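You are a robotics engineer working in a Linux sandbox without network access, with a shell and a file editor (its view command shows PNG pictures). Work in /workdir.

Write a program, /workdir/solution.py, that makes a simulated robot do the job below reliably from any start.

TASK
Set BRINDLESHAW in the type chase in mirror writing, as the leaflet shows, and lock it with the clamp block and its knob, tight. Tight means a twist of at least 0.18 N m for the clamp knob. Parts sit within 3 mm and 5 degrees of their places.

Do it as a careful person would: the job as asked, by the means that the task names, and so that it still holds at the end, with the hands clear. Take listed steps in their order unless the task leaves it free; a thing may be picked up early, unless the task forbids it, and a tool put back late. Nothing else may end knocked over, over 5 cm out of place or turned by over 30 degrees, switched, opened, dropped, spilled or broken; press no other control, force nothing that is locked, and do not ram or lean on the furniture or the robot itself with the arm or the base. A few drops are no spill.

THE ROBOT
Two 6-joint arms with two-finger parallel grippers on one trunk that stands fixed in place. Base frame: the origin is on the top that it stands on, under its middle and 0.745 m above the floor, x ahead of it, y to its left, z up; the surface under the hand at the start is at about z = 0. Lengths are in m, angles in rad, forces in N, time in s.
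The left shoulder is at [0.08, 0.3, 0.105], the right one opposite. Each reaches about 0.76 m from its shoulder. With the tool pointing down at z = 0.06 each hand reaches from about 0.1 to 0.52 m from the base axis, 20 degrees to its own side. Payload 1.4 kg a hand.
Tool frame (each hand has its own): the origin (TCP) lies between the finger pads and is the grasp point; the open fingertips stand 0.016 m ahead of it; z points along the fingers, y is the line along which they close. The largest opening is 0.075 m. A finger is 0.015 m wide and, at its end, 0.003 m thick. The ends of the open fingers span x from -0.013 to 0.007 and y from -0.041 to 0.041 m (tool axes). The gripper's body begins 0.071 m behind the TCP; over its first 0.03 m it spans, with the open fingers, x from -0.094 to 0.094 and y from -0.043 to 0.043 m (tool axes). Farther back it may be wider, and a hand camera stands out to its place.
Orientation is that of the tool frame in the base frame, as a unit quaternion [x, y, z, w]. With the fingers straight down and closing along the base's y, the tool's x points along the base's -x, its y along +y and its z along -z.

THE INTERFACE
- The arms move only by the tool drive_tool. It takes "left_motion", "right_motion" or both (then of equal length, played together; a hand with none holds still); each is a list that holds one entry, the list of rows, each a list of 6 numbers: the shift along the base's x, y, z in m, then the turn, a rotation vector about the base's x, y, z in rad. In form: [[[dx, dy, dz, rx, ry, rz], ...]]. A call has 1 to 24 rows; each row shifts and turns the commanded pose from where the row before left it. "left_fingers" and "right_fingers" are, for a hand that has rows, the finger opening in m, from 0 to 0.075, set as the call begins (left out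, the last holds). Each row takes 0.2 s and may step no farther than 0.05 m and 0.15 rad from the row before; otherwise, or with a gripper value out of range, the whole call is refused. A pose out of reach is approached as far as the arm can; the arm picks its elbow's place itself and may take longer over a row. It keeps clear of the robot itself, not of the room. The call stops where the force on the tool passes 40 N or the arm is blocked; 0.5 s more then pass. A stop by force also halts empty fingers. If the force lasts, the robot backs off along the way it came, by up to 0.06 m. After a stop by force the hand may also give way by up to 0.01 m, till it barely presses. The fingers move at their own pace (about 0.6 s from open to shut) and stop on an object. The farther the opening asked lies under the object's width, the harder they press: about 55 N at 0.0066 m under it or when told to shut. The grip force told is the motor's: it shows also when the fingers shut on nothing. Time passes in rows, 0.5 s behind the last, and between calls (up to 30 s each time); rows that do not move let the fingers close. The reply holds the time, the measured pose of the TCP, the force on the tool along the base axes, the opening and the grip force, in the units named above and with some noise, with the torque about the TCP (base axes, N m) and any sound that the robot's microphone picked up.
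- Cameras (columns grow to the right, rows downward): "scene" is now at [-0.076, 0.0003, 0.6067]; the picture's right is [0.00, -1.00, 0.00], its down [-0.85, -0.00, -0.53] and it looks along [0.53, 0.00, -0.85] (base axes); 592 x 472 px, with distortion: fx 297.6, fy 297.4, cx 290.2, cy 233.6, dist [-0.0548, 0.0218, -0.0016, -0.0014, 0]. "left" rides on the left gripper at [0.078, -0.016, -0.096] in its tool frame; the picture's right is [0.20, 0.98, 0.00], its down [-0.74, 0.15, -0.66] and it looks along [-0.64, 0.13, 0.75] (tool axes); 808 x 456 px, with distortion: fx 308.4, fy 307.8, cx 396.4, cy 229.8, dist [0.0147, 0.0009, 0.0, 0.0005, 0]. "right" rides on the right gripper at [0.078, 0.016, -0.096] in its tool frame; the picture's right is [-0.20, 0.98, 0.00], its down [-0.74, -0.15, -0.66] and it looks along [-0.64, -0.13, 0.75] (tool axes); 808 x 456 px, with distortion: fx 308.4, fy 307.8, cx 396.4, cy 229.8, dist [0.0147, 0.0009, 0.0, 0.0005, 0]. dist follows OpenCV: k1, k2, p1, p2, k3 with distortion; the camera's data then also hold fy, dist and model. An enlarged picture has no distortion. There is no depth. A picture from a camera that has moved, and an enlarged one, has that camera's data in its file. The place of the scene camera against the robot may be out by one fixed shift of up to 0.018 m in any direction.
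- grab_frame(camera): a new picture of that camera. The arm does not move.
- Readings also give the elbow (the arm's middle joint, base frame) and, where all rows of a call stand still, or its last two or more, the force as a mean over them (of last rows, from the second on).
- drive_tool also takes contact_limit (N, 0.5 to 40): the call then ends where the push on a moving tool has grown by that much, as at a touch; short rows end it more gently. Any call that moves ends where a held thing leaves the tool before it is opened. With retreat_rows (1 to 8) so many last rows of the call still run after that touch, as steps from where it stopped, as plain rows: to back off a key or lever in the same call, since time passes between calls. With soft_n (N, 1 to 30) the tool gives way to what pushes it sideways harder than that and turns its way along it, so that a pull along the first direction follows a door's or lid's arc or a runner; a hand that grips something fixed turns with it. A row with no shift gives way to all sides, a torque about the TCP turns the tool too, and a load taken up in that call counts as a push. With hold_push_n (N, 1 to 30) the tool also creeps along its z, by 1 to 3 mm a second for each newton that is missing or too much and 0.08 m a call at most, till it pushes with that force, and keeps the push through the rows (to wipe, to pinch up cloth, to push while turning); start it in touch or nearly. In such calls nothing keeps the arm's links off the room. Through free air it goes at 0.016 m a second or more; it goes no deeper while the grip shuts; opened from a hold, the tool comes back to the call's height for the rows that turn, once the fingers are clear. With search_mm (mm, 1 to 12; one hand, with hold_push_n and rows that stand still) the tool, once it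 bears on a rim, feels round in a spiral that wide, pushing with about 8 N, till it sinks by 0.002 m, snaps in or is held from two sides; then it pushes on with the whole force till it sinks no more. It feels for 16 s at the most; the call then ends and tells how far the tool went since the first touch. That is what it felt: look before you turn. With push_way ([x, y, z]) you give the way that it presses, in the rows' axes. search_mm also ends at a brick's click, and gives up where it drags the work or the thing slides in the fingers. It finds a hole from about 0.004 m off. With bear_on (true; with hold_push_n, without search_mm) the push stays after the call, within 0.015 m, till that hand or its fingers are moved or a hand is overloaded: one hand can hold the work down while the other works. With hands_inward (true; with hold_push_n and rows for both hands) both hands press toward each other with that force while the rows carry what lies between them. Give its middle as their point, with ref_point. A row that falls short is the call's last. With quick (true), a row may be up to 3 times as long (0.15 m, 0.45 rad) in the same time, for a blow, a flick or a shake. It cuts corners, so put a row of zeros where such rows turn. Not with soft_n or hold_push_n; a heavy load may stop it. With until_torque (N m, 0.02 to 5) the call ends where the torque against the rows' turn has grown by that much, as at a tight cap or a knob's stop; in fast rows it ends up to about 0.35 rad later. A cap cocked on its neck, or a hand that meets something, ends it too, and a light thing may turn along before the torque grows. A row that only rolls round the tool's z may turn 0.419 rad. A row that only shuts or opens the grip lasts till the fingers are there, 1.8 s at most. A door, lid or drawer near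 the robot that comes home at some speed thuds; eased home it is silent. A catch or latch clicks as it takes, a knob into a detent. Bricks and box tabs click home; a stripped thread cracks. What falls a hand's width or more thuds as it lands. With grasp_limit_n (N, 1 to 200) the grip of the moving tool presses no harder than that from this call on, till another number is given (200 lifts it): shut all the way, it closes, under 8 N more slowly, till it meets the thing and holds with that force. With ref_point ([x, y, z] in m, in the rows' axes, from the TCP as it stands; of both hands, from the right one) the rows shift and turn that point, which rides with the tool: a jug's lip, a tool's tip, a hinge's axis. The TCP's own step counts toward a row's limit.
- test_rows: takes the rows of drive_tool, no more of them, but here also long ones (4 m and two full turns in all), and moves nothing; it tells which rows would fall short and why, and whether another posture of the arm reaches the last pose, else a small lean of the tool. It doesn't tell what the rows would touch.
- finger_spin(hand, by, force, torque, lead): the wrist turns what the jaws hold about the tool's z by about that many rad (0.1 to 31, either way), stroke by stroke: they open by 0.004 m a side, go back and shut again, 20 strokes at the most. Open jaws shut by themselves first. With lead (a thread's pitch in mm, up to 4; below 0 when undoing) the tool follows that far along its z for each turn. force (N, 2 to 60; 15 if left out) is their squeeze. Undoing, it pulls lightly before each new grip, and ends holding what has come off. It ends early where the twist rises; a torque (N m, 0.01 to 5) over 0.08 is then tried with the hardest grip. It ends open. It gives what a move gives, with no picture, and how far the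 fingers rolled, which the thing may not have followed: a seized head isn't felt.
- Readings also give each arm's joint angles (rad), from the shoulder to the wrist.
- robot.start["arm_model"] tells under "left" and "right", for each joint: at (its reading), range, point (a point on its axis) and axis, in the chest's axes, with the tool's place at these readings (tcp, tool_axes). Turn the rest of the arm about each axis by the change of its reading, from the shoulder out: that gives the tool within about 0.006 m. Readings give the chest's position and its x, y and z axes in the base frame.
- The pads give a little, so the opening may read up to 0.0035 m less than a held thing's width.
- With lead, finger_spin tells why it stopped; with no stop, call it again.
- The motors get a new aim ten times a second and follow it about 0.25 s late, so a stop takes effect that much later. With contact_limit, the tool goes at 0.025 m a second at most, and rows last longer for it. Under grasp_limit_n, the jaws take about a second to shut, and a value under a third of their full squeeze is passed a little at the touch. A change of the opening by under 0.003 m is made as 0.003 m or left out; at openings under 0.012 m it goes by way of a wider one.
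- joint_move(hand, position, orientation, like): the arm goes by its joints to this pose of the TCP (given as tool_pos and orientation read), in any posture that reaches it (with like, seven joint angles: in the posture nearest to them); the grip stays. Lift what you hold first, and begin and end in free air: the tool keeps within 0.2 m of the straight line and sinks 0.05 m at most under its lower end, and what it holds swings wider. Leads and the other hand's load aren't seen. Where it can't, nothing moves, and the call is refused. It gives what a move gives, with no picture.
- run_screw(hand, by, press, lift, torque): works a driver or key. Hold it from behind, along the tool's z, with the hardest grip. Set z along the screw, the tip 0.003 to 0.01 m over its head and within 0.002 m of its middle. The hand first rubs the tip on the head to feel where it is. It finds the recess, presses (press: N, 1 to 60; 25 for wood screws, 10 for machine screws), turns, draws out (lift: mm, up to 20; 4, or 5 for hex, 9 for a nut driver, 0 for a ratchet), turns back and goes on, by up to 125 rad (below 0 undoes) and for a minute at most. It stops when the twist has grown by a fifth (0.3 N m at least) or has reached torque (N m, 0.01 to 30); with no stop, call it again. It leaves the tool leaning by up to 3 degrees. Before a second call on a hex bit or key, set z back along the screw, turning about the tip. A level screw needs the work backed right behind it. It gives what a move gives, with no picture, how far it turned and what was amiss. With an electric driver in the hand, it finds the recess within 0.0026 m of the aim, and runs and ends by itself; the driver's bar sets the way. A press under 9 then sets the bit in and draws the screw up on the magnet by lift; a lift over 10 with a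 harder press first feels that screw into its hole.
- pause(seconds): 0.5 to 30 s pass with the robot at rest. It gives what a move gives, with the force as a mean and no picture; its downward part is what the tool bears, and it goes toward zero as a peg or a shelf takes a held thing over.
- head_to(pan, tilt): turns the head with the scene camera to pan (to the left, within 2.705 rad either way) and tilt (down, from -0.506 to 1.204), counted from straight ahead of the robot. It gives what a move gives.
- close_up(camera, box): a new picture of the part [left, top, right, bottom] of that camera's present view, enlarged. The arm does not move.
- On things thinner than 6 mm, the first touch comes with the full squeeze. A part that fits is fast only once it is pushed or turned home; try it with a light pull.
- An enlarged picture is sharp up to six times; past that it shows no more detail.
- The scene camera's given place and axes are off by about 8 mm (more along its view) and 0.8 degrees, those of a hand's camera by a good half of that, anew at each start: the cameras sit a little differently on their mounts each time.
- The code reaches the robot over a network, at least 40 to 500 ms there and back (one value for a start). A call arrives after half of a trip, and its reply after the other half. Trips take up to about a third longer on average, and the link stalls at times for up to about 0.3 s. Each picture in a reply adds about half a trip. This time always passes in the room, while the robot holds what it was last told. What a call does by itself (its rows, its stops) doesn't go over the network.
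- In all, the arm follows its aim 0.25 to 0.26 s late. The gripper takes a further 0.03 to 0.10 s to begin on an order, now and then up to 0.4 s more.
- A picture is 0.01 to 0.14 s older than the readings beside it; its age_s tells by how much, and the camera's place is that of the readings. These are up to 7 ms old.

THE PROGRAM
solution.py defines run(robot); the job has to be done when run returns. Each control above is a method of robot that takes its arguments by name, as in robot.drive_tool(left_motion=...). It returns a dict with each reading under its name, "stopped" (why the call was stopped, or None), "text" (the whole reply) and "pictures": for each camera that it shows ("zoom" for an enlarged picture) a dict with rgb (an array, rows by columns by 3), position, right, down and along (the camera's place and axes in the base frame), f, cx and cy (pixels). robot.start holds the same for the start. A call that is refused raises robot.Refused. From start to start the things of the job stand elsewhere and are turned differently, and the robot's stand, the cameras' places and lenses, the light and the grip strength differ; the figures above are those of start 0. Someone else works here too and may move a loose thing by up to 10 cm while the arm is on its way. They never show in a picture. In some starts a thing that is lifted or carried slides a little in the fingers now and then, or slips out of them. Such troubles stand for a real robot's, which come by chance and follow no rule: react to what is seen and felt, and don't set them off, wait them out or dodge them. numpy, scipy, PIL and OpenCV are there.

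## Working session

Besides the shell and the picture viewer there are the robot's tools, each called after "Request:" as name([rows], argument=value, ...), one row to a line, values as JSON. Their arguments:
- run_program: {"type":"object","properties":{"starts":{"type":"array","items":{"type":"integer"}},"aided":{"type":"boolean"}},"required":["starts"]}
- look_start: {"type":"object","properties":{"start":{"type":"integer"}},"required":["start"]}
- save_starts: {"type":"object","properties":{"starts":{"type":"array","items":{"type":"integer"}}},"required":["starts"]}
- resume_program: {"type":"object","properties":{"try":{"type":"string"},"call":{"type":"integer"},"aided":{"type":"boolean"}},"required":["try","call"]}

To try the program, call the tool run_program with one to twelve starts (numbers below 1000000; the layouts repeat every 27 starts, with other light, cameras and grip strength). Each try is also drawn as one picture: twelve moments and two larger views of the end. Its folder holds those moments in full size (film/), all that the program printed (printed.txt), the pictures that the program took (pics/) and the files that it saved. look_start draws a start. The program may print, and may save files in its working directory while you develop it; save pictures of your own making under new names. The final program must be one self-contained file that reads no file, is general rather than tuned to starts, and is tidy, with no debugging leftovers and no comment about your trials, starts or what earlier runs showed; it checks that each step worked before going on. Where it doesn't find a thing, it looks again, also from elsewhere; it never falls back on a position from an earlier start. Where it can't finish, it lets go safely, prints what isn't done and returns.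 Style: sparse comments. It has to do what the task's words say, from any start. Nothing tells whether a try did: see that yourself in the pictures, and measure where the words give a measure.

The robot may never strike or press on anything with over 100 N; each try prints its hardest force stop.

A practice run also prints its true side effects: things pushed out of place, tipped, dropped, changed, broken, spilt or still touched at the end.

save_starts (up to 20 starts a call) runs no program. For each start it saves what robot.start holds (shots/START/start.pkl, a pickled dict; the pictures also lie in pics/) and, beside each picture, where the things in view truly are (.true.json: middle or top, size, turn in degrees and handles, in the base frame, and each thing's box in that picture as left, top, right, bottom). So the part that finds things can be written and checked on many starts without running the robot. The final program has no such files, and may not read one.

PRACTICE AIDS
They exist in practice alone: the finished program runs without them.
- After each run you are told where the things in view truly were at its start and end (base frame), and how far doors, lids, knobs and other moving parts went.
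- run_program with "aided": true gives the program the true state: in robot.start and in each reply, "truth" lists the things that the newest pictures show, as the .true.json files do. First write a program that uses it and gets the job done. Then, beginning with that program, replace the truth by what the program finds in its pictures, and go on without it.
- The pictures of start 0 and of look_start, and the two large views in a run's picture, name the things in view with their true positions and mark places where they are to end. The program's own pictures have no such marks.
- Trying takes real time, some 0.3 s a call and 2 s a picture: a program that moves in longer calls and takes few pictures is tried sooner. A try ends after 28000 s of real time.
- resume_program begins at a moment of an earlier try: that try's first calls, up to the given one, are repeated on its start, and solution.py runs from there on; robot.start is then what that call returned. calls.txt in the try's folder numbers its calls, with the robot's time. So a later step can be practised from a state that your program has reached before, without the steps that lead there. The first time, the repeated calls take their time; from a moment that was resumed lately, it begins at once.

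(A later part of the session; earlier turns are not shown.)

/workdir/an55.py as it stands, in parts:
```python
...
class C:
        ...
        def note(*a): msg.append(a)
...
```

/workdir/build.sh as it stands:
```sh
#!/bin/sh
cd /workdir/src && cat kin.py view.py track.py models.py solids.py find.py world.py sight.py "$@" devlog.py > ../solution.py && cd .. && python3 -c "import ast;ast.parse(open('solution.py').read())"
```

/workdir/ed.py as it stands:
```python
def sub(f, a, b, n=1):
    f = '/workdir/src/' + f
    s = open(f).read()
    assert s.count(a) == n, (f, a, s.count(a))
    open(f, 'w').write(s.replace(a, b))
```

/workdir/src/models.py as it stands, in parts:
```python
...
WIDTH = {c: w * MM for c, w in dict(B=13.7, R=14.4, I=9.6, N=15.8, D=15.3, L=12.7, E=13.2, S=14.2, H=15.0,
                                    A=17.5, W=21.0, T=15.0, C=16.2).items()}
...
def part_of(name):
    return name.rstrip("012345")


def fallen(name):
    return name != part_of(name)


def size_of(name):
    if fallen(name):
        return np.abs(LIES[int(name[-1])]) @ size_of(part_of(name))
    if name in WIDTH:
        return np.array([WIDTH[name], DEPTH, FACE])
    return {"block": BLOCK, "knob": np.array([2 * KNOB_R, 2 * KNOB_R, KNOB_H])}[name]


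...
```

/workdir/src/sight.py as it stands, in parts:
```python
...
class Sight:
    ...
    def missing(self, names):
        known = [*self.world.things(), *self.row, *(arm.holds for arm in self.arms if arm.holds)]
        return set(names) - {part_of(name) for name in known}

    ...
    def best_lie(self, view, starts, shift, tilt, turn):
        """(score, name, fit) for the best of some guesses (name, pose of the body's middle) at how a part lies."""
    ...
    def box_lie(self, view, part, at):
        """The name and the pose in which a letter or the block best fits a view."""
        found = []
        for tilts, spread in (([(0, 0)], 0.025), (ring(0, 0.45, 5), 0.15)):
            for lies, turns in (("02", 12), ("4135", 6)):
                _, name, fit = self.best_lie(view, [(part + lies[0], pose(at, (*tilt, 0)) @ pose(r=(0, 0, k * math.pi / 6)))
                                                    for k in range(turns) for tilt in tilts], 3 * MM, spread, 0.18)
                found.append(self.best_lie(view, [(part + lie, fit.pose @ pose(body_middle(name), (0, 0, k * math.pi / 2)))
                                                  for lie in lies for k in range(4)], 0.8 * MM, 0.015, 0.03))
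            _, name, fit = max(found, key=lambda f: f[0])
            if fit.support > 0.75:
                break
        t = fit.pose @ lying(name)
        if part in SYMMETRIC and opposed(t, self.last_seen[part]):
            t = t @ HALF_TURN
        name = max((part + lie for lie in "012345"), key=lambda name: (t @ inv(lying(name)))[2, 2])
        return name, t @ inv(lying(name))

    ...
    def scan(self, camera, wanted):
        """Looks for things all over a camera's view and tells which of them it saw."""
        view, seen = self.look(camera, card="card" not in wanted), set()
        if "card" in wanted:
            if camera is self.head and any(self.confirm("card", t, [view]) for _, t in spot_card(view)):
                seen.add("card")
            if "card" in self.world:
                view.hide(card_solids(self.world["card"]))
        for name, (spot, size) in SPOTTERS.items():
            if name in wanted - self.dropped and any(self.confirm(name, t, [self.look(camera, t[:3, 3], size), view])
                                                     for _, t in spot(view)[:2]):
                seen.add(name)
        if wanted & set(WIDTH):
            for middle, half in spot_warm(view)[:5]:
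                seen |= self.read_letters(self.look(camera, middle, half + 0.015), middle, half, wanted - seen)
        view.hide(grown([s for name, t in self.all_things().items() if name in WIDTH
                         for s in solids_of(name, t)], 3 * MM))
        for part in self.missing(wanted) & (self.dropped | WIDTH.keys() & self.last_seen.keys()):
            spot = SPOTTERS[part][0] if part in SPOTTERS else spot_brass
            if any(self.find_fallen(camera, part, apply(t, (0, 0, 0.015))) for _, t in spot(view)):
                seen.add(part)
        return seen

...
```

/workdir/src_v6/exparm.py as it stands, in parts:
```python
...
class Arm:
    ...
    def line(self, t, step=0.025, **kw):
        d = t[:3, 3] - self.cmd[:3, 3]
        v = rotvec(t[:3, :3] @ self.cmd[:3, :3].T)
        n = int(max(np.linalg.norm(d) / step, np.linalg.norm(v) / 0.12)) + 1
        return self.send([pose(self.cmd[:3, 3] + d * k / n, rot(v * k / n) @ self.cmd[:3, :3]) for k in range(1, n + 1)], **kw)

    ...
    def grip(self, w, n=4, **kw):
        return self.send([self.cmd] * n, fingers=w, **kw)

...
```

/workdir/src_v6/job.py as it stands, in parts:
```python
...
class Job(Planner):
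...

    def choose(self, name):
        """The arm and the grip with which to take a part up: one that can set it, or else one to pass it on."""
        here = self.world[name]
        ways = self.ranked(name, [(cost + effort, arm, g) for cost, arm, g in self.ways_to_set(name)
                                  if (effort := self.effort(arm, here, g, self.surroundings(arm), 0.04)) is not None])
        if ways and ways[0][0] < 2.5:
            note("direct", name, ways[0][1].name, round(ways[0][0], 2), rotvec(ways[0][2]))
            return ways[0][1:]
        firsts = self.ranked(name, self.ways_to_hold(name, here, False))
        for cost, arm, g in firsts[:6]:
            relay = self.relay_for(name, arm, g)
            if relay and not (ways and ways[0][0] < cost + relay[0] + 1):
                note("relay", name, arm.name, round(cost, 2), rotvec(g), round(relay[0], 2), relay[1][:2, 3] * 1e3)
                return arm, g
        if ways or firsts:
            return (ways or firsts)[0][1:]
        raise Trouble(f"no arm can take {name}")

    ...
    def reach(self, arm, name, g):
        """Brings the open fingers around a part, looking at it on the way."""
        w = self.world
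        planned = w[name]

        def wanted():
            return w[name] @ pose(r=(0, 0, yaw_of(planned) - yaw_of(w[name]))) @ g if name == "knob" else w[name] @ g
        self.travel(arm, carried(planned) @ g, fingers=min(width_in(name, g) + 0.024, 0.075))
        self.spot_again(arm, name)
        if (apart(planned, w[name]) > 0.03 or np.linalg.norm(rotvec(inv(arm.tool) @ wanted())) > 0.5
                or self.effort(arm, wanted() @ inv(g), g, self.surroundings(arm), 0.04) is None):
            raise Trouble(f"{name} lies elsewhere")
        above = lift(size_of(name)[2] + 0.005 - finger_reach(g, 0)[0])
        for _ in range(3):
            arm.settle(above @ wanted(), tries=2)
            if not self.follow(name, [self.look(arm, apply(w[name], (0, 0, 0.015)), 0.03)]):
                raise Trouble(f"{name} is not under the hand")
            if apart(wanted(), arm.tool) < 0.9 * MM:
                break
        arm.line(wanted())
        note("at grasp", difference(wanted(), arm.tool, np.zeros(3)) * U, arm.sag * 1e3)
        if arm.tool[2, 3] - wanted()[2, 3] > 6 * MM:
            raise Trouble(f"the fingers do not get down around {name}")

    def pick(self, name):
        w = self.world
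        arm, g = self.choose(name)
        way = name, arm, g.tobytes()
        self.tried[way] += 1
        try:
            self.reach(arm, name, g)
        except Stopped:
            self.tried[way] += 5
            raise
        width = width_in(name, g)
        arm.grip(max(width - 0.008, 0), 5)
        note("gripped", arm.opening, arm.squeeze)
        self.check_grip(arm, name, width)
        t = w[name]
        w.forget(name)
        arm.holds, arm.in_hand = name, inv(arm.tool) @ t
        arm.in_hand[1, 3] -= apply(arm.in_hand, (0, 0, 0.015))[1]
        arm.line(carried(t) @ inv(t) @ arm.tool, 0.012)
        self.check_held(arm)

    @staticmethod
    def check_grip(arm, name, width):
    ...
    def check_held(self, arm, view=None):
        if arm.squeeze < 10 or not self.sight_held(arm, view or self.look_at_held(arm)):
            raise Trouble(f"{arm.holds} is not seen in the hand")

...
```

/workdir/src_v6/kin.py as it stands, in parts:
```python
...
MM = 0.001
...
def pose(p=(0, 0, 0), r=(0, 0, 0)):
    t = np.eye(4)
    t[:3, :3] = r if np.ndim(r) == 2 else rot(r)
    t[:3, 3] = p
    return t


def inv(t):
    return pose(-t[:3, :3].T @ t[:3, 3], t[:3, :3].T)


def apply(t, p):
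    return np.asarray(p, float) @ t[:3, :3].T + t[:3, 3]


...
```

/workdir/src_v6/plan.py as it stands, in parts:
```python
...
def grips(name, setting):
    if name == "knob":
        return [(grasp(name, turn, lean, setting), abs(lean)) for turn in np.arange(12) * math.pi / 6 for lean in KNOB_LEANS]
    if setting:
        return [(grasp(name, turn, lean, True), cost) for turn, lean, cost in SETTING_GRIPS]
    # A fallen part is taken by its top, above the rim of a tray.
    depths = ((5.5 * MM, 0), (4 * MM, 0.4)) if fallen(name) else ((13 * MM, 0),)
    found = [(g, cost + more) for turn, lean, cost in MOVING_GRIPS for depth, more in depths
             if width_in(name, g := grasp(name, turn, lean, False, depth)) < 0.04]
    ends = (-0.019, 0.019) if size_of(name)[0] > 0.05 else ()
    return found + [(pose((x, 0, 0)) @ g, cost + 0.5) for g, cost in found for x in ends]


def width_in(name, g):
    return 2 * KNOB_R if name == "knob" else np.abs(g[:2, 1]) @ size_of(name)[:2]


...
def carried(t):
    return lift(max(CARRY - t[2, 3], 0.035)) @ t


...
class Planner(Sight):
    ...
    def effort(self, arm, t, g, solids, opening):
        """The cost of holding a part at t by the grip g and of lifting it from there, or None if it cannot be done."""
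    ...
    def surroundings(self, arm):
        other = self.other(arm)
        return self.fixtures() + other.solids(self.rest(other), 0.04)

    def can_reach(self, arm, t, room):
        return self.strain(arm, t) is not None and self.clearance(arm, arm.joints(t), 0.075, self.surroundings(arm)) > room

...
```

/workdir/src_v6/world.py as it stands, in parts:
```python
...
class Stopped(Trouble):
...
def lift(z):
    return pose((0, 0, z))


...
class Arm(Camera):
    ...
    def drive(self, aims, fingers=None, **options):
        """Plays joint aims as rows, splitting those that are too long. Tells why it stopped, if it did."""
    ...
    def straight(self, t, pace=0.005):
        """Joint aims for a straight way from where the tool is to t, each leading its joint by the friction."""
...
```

View /workdir/v/knob.png

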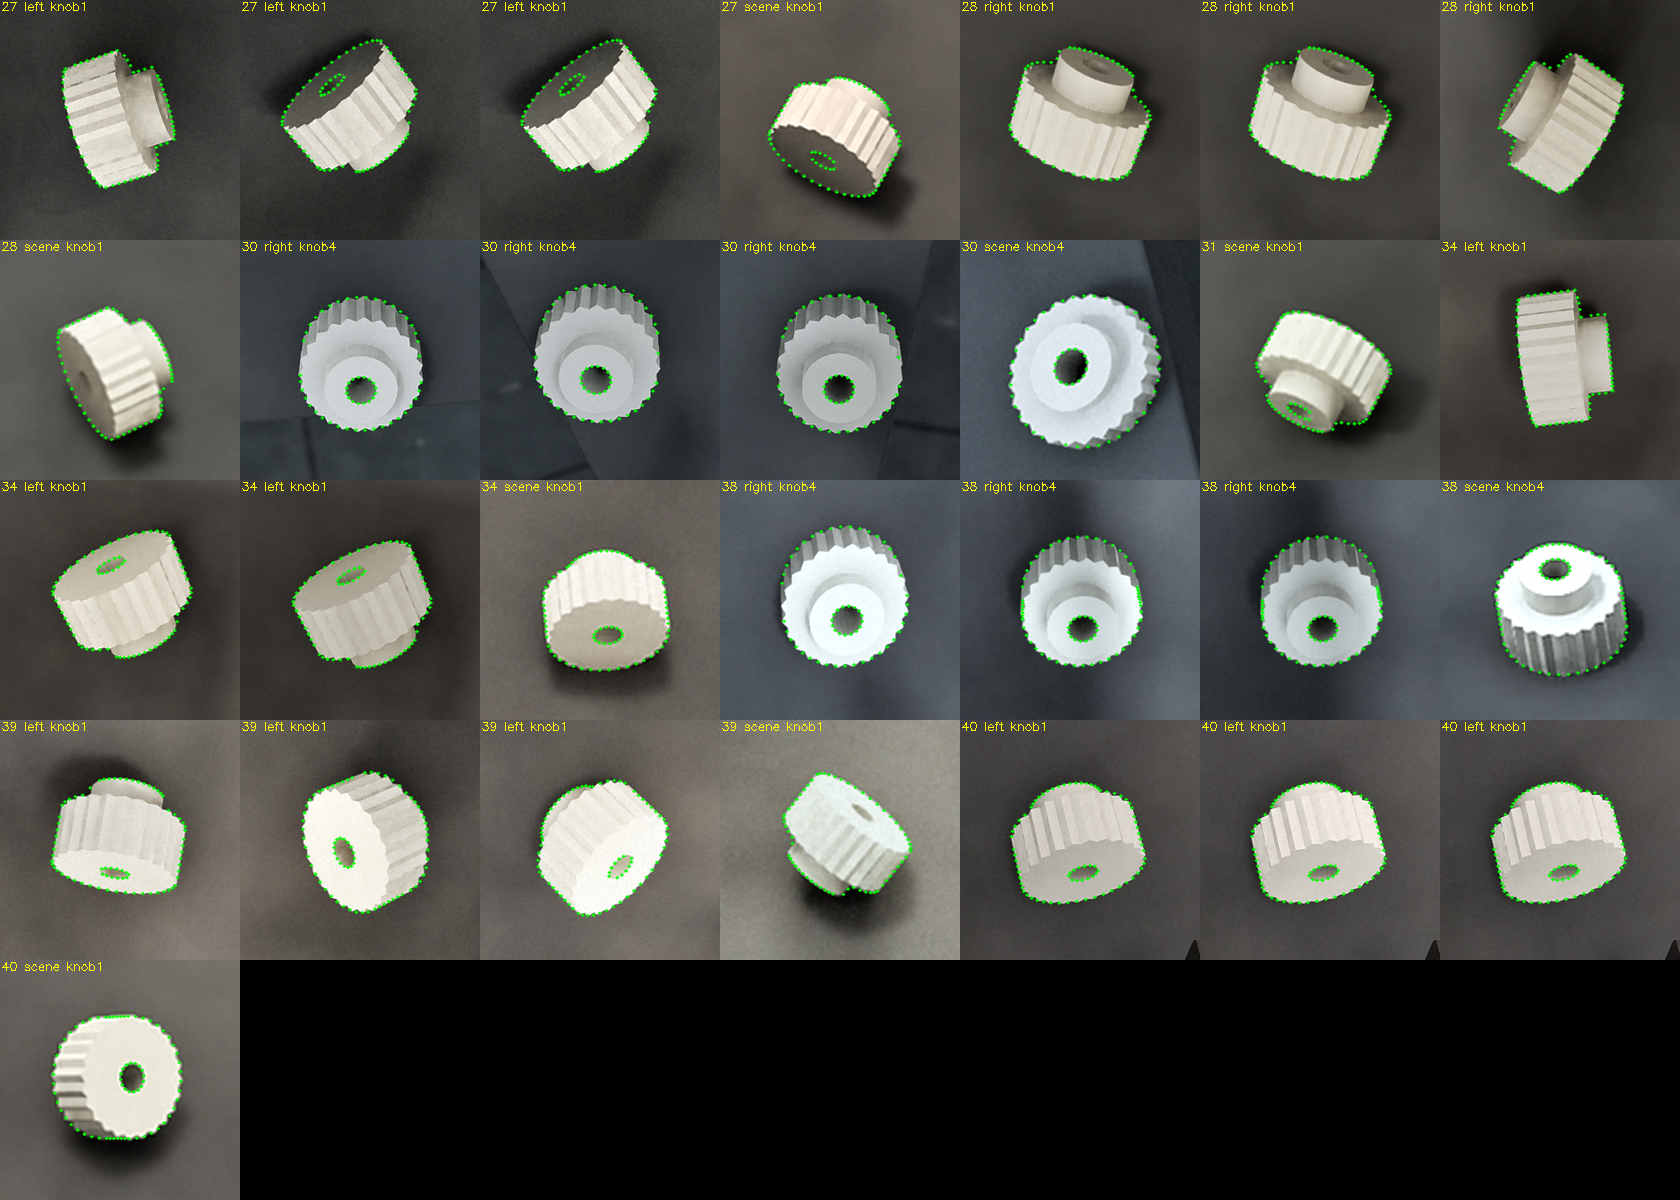

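View /workdir/v/block.png

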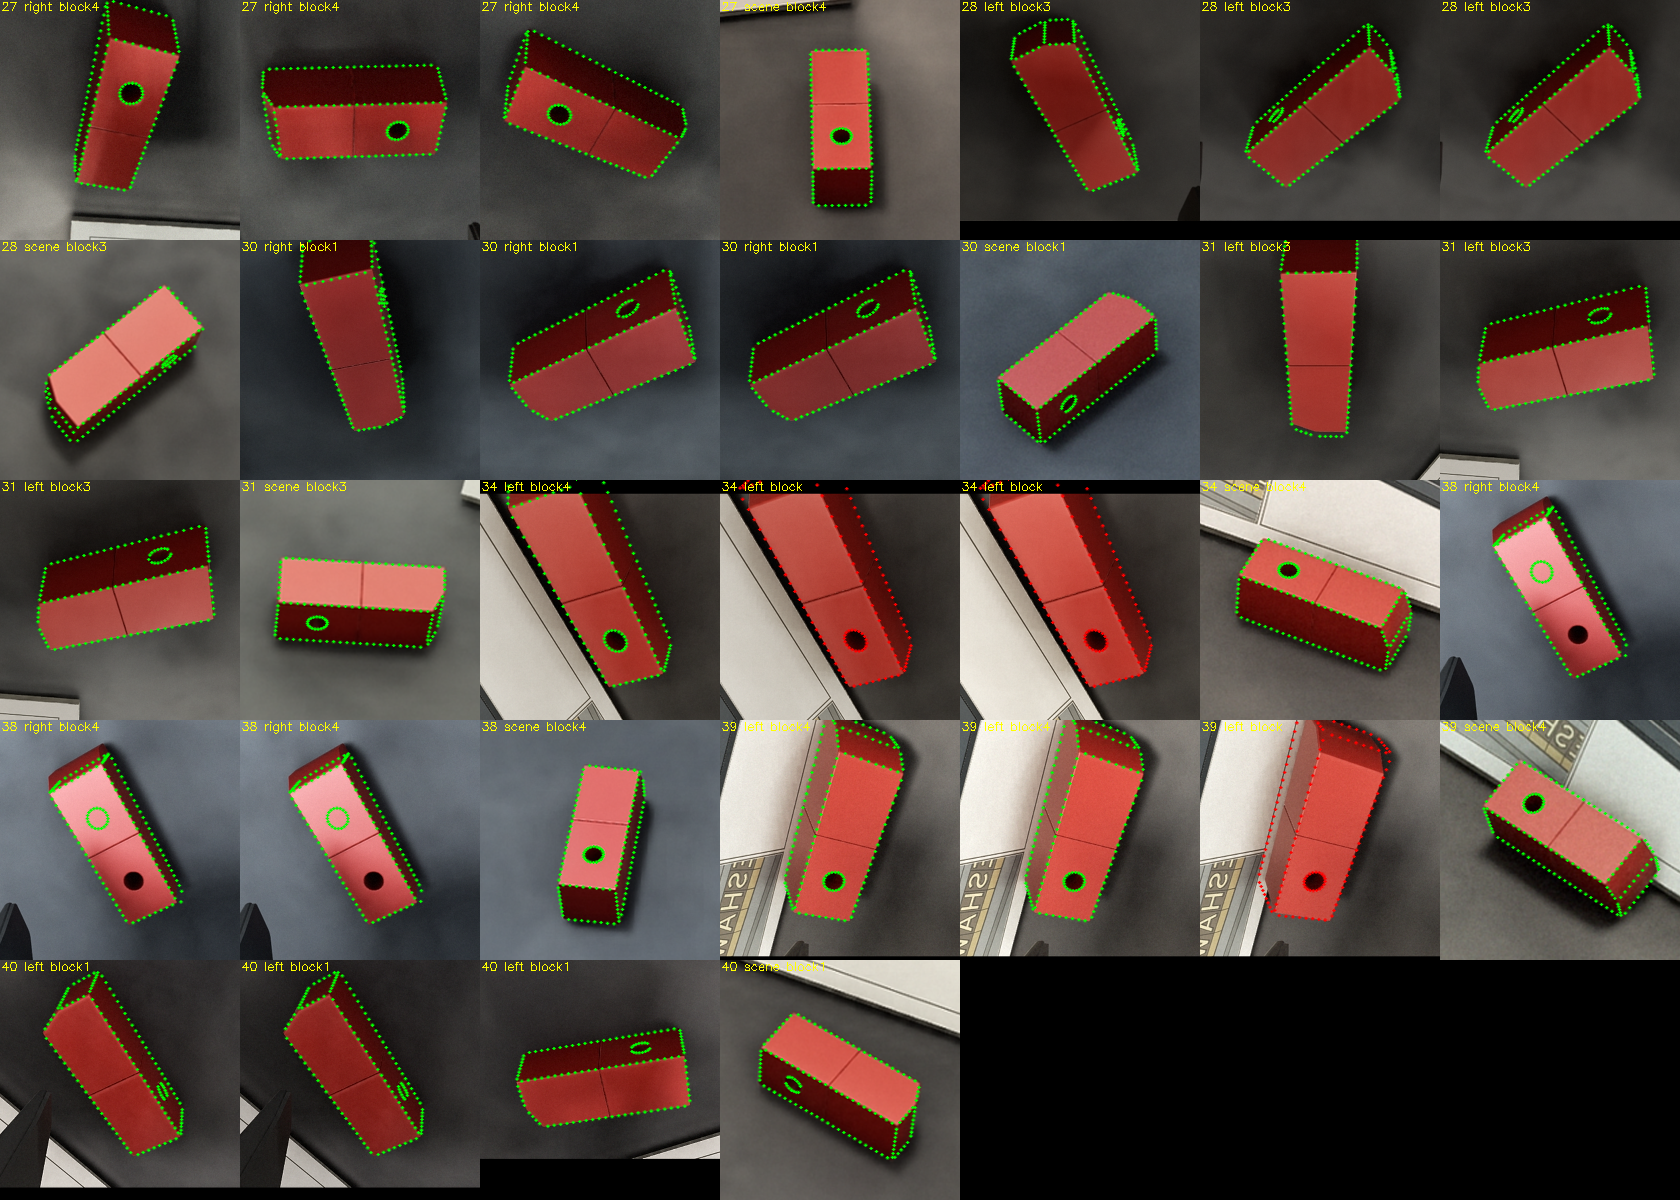

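```bash
cd /workdir; python3 - <<'E'
from ed import sub
sub('sight.py','''            for lies, turns in (("02", 12), ("4135", 6)):
                _, name, fit = self.best_lie(view, [(part + lies[0], pose(at, (*tilt, 0)) @ pose(r=(0, 0, k * math.pi / 6)))
                                                    for k in range(turns) for tilt in tilts], 3 * MM, spread, 0.18)
''','''            for lies in ("02", "4135"):
                _, name, fit = self.best_lie(view, [(part + lies[0], pose(at, (*tilt, 0)) @ pose(r=(0, 0, k * math.pi / 6)))
                                                    for k in range(12) for tilt in tilts], 3 * MM, spread, 0.18)
''')
sub('sight.py','''        for part in self.missing(wanted) & (self.dropped | WIDTH.keys() & self.last_seen.keys()):
''','''        for part in self.missing(wanted - {"chase", "card"}) & self.last_seen.keys():
''')
sub('plan.py','''    # A fallen part is taken by its top, above the rim of a tray.
    depths = ((5.5 * MM, 0), (4 * MM, 0.4)) if fallen(name) else ((13 * MM, 0),)
''','''    # A fallen letter is taken by its top, above the rim of a tray.
    low = fallen(name) and part_of(name) in WIDTH
    depths = ((5.5 * MM, 0), (4 * MM, 0.4)) if low else ((max(13 * MM, 0.7 * size_of(name)[2] * (name == "knob1")), 0),)
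''')
sub('job.py','''                                  if (effort := self.effort(arm, here, g, self.surroundings(arm), 0.04)) is not None])''',
'''                                  if (effort := self.effort_to_take(arm, name, here, g)) is not None])''')
sub('job.py','''                or self.effort(arm, wanted() @ inv(g), g, self.surroundings(arm), 0.04) is None):''',
'''                or self.effort_to_take(arm, name, wanted() @ inv(g), g) is None):''')
sub('job.py','''    def choose(self, name):''','''    def effort_to_take(self, arm, name, t, g):
        return self.effort(arm, t, g, self.surroundings(arm), max(width_in(name, g) + 0.011, 0.04))

    def choose(self, name):''')
sub('job.py','''        arm.line(carried(t) @ inv(t) @ arm.tool, 0.012)
        self.check_held(arm)
''','''        arm.line(carried(t) @ inv(t) @ arm.tool, 0.012)
        self.check_held(arm)
        self.dropped.discard(name)
''')
E
export OMP_NUM_THREADS=1; python3 an55.py block | grep -n "^3[489]"
```

```text
17:34 left pk0 0.87 block4 0.96 104 sc 48/block5 48 tilt 180/180  [ 0.21  -0.854 -0.649]  2.6s
18:34 left pk0 0.87 block 0.98 100 sc 48/block4 48 tilt 0/180  [-0.208 -2.319 -0.649] BAD 2.5s
19:34 left pk0 0.88 block 0.98 100 sc 48/block4 48 tilt 0/180  [-0.301 -2.076 -0.649] BAD 2.6s
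20:34 scene pk0 0.99 block4 0.89 144 sc 56/block5 38 tilt 180/180  [ 0.605 -3.212 -0.65 ]  1.7s
21:38 right pk0 0.90 block4 0.92 138 sc 58/block5 47 tilt 179/180  [16.966 10.169 -0.651]  2.3s
22:38 right pk0 0.90 block4 0.91 138 sc 56/block5 47 tilt 179/180  [16.974 10.089 -0.651]  2.3s
23:38 right pk0 0.90 block4 0.92 138 sc 58/block5 47 tilt 179/180  [16.91  10.01  -0.651]  2.3s
24:38 scene pk0 0.96 block4 0.91 133 sc 54/block5 45 tilt 179/180  [15.674 15.955 -0.65 ]  1.8s
25:39 left pk0 0.95 block4 0.83 146 sc 44/block5 32 tilt 158/157 ASKEW [-11.724   6.147  -0.666]  11.9s
26:39 left pk0 0.95 block4 0.83 146 sc 44/block5 30 tilt 158/157 ASKEW [-11.829   6.194  -0.737]  11.9s
27:39 left pk0 0.95 block4 0.84 146 sc 44/block5 34 tilt 158/157 ASKEW [-11.933   6.228  -0.824]  12.1s
28:39 scene pk0 0.98 block4 0.81 146 sc 42/block5 35 tilt 157/157 ASKEW [-14.306   3.876   2.434]  9.2s
```

```bash
cd /workdir; cat > src/e12.py <<'E'


PARTS = ("block", "knob")
_rng = np.random.default_rng()
_todo = {"block", "knob"}
_pick = Job.pick


def _dropping(self, name):
    _pick(self, name)
    if name in _todo:
        _todo.discard(name)
        arm = next(a for a in self.arms if a.holds)
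        at = apply(arm.tool @ arm.in_hand, (0, 0, 0.012))
        for k in range(30):
            a = _rng.uniform(0, 2 * math.pi)
            tilt = _rng.uniform(0.25, 0.6) * np.array([math.cos(a), math.sin(a), 0]) * (1 - k / 40)
            t = pose(at, tilt) @ pose(-at) @ arm.tool
            if self.can_reach(arm, t, 0.02):
                break
        before = arm.tool
        note("DROPPING", name, tilt * 57.3)
        arm.drive(arm.straight(t, 0.01))
        arm.grip(arm.opening + 0.012)
        arm.drive(arm.straight(lift(0.01) @ before, 0.01))
        raise Stopped("test drop")


Job.pick = _dropping
E
./build.sh plan.py job.py e12.py
```

```text
(no output)
```

Request:
run_program(starts=[9,27,28,31,34,40], aided=true)

```text
start 9: the program ran to its end; ended at 692 s after 350 calls; force stops 0; side effects: none; picture: runs/026_start9/film.png
truly, at the start (base frame, m): type chase middle [0.42, -0.113, 0.02], turned -91.0 degrees; letter b type middle [0.22, -0.542, 0.016], turned -63.0 degrees; letter r type middle [0.18, -0.076, 0.016], turned -113.0 degrees; letter i type middle [0.16, 0.014, 0.016], turned -113.0 degrees; letter n type middle [0.197, -0.498, 0.016], turned -63.0 degrees; letter l type middle [0.268, -0.518, 0.016], turned -63.0 degrees; letter e type middle [0.24, 0.061, 0.016], turned -113.0 degrees; letter h type middle [0.2, -0.031, 0.016], turned -113.0 degrees; letter a type middle [0.18, 0.06, 0.016], turned -113.0 degrees; letter w type middle [0.141, -0.032, 0.016], turned -113.0 degrees; clamp block middle [0.323, -0.163, 0.011], turned -168.0 degrees; clamp knob middle [0.41, -0.343, 0.009], turned -68.0 degrees; leaflet middle [0.573, -0.171, 0.133], turned -89.0 degrees; right type tray middle [0.233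, -0.508, 0.006], turned -63.0 degrees; letter c type middle [0.29, -0.563, 0.016], turned -63.0 degrees; letter t type middle [0.22, 0.015, 0.016], turned -113.0 degrees
truly, at the end (base frame, m): type chase middle [0.42, -0.113, 0.02], turned -91.0 degrees; letter b type middle [0.22, -0.542, 0.016], turned -63.0 degrees; letter r type middle [0.18, -0.076, 0.016], turned -113.0 degrees; letter i type middle [0.16, 0.014, 0.016], turned -113.0 degrees; letter n type middle [0.197, -0.498, 0.016], turned -63.0 degrees; letter d type middle [0.245, -0.473, 0.016], turned -63.0 degrees; letter l type middle [0.268, -0.518, 0.016], turned -63.0 degrees; letter e type middle [0.24, 0.061, 0.016], turned -113.0 degrees; letter s type middle [0.223, -0.429, 0.016], turned -63.0 degrees; letter h type middle [0.2, -0.031, 0.016], turned -113.0 degrees; letter a type middle [0.18, 0.06, 0.016], turned -113.0 degrees; letter w type middle [0.141, -0.032, 0.016], turned -113.0 degrees; clamp block middle [0.421, -0.03, 0.022], turned -91.0 degrees; clamp knob middle [0.421, -0.016, 0.042], turned -140.0 degrees; right type tray middle [0.233, -0.508, 0.006], turned -63.0 degrees; letter c type middle [0.29, -0.563, 0.016], turned -63.0 degrees
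BRINDLESHAW is set and the knob is tight.
real seconds 407 cpu 45 calls 350 troubles at [77, 129]

start 27: the program ran to its end; ended at 953 s after 494 calls; force stops 0; side effects: none; picture: runs/026_start27/film.png
truly, at the start (base frame, m): type chase middle [0.193, 0.12, 0.02], turned -75.0 degrees; letter b type middle [0.209, -0.255, 0.016], turned -101.0 degrees; letter r type middle [0.389, 0.195, 0.016], turned -91.0 degrees; letter i type middle [0.336, 0.271, 0.016], turned -91.0 degrees; letter n type middle [0.219, -0.206, 0.016], turned -101.0 degrees; letter d type middle [0.272, -0.217, 0.016], turned -101.0 degrees; letter l type middle [0.262, -0.266, 0.016], turned -101.0 degrees; letter e type middle [0.391, 0.345, 0.016], turned -91.0 degrees; letter s type middle [0.282, -0.168, 0.016], turned -101.0 degrees; letter h type middle [0.39, 0.245, 0.016], turned -91.0 degrees; letter a type middle [0.337, 0.321, 0.016], turned -91.0 degrees; letter w type middle [0.336, 0.221, 0.016], turned -91.0 degrees; clamp block middle [0.419, -0.031, 0.011], turned 20.0 degrees; clamp knob middle [0.241, -0.074, 0.009], turned 82.0 degrees; letter t type middle [0.391, 0.295, 0.016], turned -91.0 degrees; left type tray middle [0.363, 0.27, 0.006], turned -91.0 degrees
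truly, at the end (base frame, m): type chase middle [0.193, 0.12, 0.02], turned -76.0 degrees; letter b type middle [0.209, -0.255, 0.016], turned -101.0 degrees; letter r type middle [0.389, 0.195, 0.016], turned -91.0 degrees; letter i type middle [0.336, 0.271, 0.016], turned -91.0 degrees; letter n type middle [0.219, -0.206, 0.016], turned -101.0 degrees; letter d type middle [0.272, -0.217, 0.016], turned -101.0 degrees; letter l type middle [0.262, -0.266, 0.016], turned -101.0 degrees; letter e type middle [0.391, 0.345, 0.016], turned -91.0 degrees; letter s type middle [0.282, -0.168, 0.016], turned -101.0 degrees; letter h type middle [0.39, 0.245, 0.016], turned -91.0 degrees; letter a type middle [0.337, 0.321, 0.016], turned -91.0 degrees; letter w type middle [0.336, 0.221, 0.016], turned -91.0 degrees; clamp block middle [0.173, 0.2, 0.022], turned -76.0 degrees; clamp knob middle [0.169, 0.214, 0.042], turned 100.0 degrees; letter c type middle [0.252, -0.315, 0.016], turned -101.0 degrees; right type tray middle [0.24, -0.236, 0.006], turned -101.0 degrees
BRINDLESHAW is set and the knob is tight.
real seconds 626 cpu 84 calls 494 troubles at [79, 181]

start 28: the program ran to its end; ended at 677 s after 348 calls; force stops 0; side effects: none; picture: runs/026_start28/film.png
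truly, at the start (base frame, m): type chase middle [0.231, -0.091, 0.02], turned 1.0 degrees; letter b type middle [0.206, -0.336, 0.016], turned -99.0 degrees; letter r type middle [0.361, 0.171, 0.016], turned -70.0 degrees; letter i type middle [0.285, 0.223, 0.016], turned -70.0 degrees; letter n type middle [0.214, -0.287, 0.016], turned -99.0 degrees; letter d type middle [0.267, -0.295, 0.016], turned -99.0 degrees; letter l type middle [0.26, -0.344, 0.016], turned -99.0 degrees; letter e type middle [0.31, 0.312, 0.016], turned -70.0 degrees; letter s type middle [0.275, -0.246, 0.016], turned -99.0 degrees; letter h type middle [0.344, 0.218, 0.016], turned -70.0 degrees; letter a type middle [0.268, 0.27, 0.016], turned -70.0 degrees; letter w type middle [0.302, 0.176, 0.016], turned -70.0 degrees; clamp block middle [0.132, 0.071, 0.011], turned 114.0 degrees; clamp knob middle [0.317, 0.02, 0.009], turned -156.0 degrees; letter t type middle [0.327, 0.265, 0.016], turned -70.0 degrees; left type tray middle [0.31, 0.232, 0.006], turned -70.0 degrees
truly, at the end (base frame, m): type chase middle [0.231, -0.092, 0.02], turned 1.0 degrees; letter b type middle [0.206, -0.336, 0.016], turned -99.0 degrees; letter r type middle [0.361, 0.171, 0.016], turned -70.0 degrees; letter i type middle [0.285, 0.223, 0.016], turned -70.0 degrees; letter n type middle [0.214, -0.287, 0.016], turned -99.0 degrees; letter d type middle [0.267, -0.295, 0.016], turned -99.0 degrees; letter l type middle [0.26, -0.344, 0.016], turned -99.0 degrees; letter e type middle [0.31, 0.312, 0.016], turned -70.0 degrees; letter s type middle [0.275, -0.246, 0.016], turned -99.0 degrees; letter h type middle [0.344, 0.218, 0.016], turned -70.0 degrees; letter a type middle [0.268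, 0.27, 0.016], turned -70.0 degrees; letter w type middle [0.302, 0.176, 0.016], turned -70.0 degrees; clamp block middle [0.149, -0.094, 0.022], turned 1.0 degrees; clamp knob middle [0.134, -0.094, 0.042], turned 119.0 degrees; letter c type middle [0.252, -0.394, 0.016], turned -99.0 degrees; right type tray middle [0.237, -0.316, 0.006], turned -99.0 degrees
BRINDLESHAW is set and the knob is tight.
real seconds 381 cpu 46 calls 348 troubles at [88, 177]

start 31: the program ran to its end; ended at 633 s after 369 calls; force stops 0; side effects: none; picture: runs/026_start31/film.png
truly, at the start (base frame, m): type chase middle [0.165, 0.035, 0.02], turned -102.0 degrees; letter b type middle [0.336, -0.285, 0.016], turned -103.0 degrees; letter r type middle [0.268, 0.276, 0.016], turned -80.0 degrees; letter i type middle [0.201, 0.341, 0.016], turned -80.0 degrees; letter n type middle [0.347, -0.236, 0.016], turned -103.0 degrees; letter d type middle [0.4, -0.248, 0.016], turned -103.0 degrees; letter l type middle [0.389, -0.297, 0.016], turned -103.0 degrees; letter s type middle [0.411, -0.199, 0.016], turned -103.0 degrees; letter h type middle [0.259, 0.325, 0.016], turned -80.0 degrees; letter w type middle [0.21, 0.291, 0.016], turned -80.0 degrees; clamp block middle [0.392, 0.167, 0.011], turned -85.0 degrees; clamp knob middle [0.141, -0.154, 0.009], turned 81.0 degrees; letter c type middle [0.378, -0.345, 0.016], turned -103.0 degrees; right type tray middle [0.368, -0.266, 0.006], turned -103.0 degrees; letter t type middle [0.25, 0.375, 0.016], turned -80.0 degrees; left type tray middle [0.228, 0.345, 0.006], turned -80.0 degrees
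truly, at the end (base frame, m): type chase middle [0.165, 0.035, 0.02], turned -102.0 degrees; letter b type middle [0.336, -0.285, 0.016], turned -103.0 degrees; letter r type middle [0.268, 0.276, 0.016], turned -80.0 degrees; letter i type middle [0.201, 0.341, 0.016], turned -80.0 degrees; letter n type middle [0.347, -0.236, 0.016], turned -103.0 degrees; letter d type middle [0.4, -0.248, 0.016], turned -103.0 degrees; letter l type middle [0.389, -0.297, 0.016], turned -103.0 degrees; letter e type middle [0.242, 0.424, 0.016], turned -80.0 degrees; letter s type middle [0.411, -0.199, 0.016], turned -103.0 degrees; letter h type middle [0.259, 0.325, 0.016], turned -80.0 degrees; letter a type middle [0.193, 0.39, 0.016], turned -80.0 degrees; letter w type middle [0.21, 0.291, 0.016], turned -80.0 degrees; clamp block middle [0.182, 0.115, 0.022], turned -102.0 degrees; clamp knob middle [0.185, 0.129, 0.042], turned -38.0 degrees; letter t type middle [0.25, 0.375, 0.016], turned -80.0 degrees; left type tray middle [0.228, 0.345, 0.006], turned -80.0 degrees
BRINDLESHAW is set and the knob is tight.
real seconds 370 cpu 40 calls 369 troubles at [86, 132, 158, 216]

start 34: the program ran to its end; ended at 1195 s after 578 calls; force stops 0; side effects: none; picture: runs/026_start34/film.png
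truly, at the start (base frame, m): type chase middle [0.243, 0.211, 0.02], turned -82.0 degrees; letter b type middle [0.131, -0.079, 0.016], turned -87.0 degrees; letter i type middle [0.2, 0.485, 0.016], turned -74.0 degrees; letter n type middle [0.129, -0.029, 0.016], turned -87.0 degrees; letter d type middle [0.182, -0.026, 0.016], turned -87.0 degrees; letter l type middle [0.185, -0.076, 0.016], turned -87.0 degrees; letter e type middle [0.231, 0.571, 0.016], turned -74.0 degrees; letter s type middle [0.18, 0.024, 0.016], turned -87.0 degrees; letter a type middle [0.186, 0.533, 0.016], turned -74.0 degrees; clamp block middle [0.427, 0.262, 0.011], turned -117.0 degrees; clamp knob middle [0.379, 0.164, 0.009], turned 48.0 degrees; leaflet middle [0.588, 0.197, 0.133], turned -89.0 degrees; left type tray middle [0.226, 0.492, 0.006], turned -74.0 degrees; letter c type middle [0.187, -0.126, 0.016], turned -87.0 degrees; letter t type middle [0.245, 0.523, 0.016], turned -74.0 degrees; right type tray middle [0.157, -0.052, 0.006], turned -87.0 degrees
truly, at the end (base frame, m): type chase middle [0.227, 0.209, 0.02], turned -75.0 degrees; letter b type middle [0.131, -0.079, 0.016], turned -87.0 degrees; letter r type middle [0.272, 0.427, 0.016], turned -74.0 degrees; letter n type middle [0.129, -0.029, 0.016], turned -87.0 degrees; letter d type middle [0.182, -0.026, 0.016], turned -87.0 degrees; letter l type middle [0.185, -0.076, 0.016], turned -87.0 degrees; letter s type middle [0.18, 0.024, 0.016], turned -87.0 degrees; letter h type middle [0.258, 0.475, 0.016], turned -74.0 degrees; letter w type middle [0.213, 0.436, 0.016], turned -74.0 degrees; clamp block middle [0.205, 0.288, 0.022], turned -75.0 degrees; clamp knob middle [0.201,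 0.302, 0.042], turned 112.0 degrees; left type tray middle [0.226, 0.492, 0.006], turned -74.0 degrees; letter c type middle [0.187, -0.126, 0.016], turned -87.0 degrees; right type tray middle [0.157, -0.052, 0.006], turned -87.0 degrees
BRINDLESHAW is set and the knob is tight.
real seconds 764 cpu 52 calls 578 troubles at [85, 190, 403]

start 40: the program ran to its end; ended at 810 s after 360 calls; force stops 0; side effects: none; picture: runs/026_start40/film.png
truly, at the start (base frame, m): type chase middle [0.173, 0.123, 0.02], turned -2.0 degrees; letter b type middle [0.162, -0.086, 0.016], turned -111.0 degrees; letter r type middle [0.343, 0.352, 0.016], turned -71.0 degrees; letter i type middle [0.267, 0.405, 0.016], turned -71.0 degrees; letter n type middle [0.179, -0.04, 0.016], turned -111.0 degrees; letter d type middle [0.23, -0.059, 0.016], turned -111.0 degrees; letter l type middle [0.212, -0.105, 0.016], turned -111.0 degrees; letter e type middle [0.294, 0.494, 0.016], turned -71.0 degrees; letter s type middle [0.248, -0.012, 0.016], turned -111.0 degrees; letter h type middle [0.327, 0.399, 0.016], turned -71.0 degrees; letter w type middle [0.284, 0.358, 0.016], turned -71.0 degrees; clamp block middle [0.296, 0.23, 0.011], turned 143.0 degrees; clamp knob middle [0.376, 0.059, 0.009], turned 51.0 degrees; leaflet middle [0.532, 0.305, 0.133], turned -92.0 degrees; left type tray middle [0.293, 0.414, 0.006], turned -71.0 degrees; letter t type middle [0.31, 0.447, 0.016], turned -71.0 degrees
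truly, at the end (base frame, m): type chase middle [0.173, 0.123, 0.02], turned -2.0 degrees; letter b type middle [0.162, -0.086, 0.016], turned -111.0 degrees; letter r type middle [0.343, 0.352, 0.016], turned -71.0 degrees; letter i type middle [0.267, 0.405, 0.016], turned -71.0 degrees; letter n type middle [0.179, -0.04, 0.016], turned -111.0 degrees; letter d type middle [0.23, -0.059, 0.016], turned -111.0 degrees; letter l type middle [0.212, -0.105, 0.016], turned -111.0 degrees; letter s type middle [0.248, -0.012, 0.016], turned -111.0 degrees; letter h type middle [0.327, 0.399, 0.016], turned -71.0 degrees; letter a type middle [0.251, 0.453, 0.016], turned -71.0 degrees; letter w type middle [0.284, 0.358, 0.016], turned -71.0 degrees; clamp block middle [0.09, 0.127, 0.022], turned -2.0 degrees; clamp knob middle [0.076, 0.127, 0.042], turned -164.0 degrees; letter t type middle [0.31, 0.447, 0.016], turned -71.0 degrees; left type tray middle [0.293, 0.414, 0.006], turned -71.0 degrees; letter c type middle [0.195, -0.152, 0.016], turned -111.0 degrees
BRINDLESHAW is set and the knob is tight.
real seconds 495 cpu 68 calls 360 troubles at [76, 176]
```

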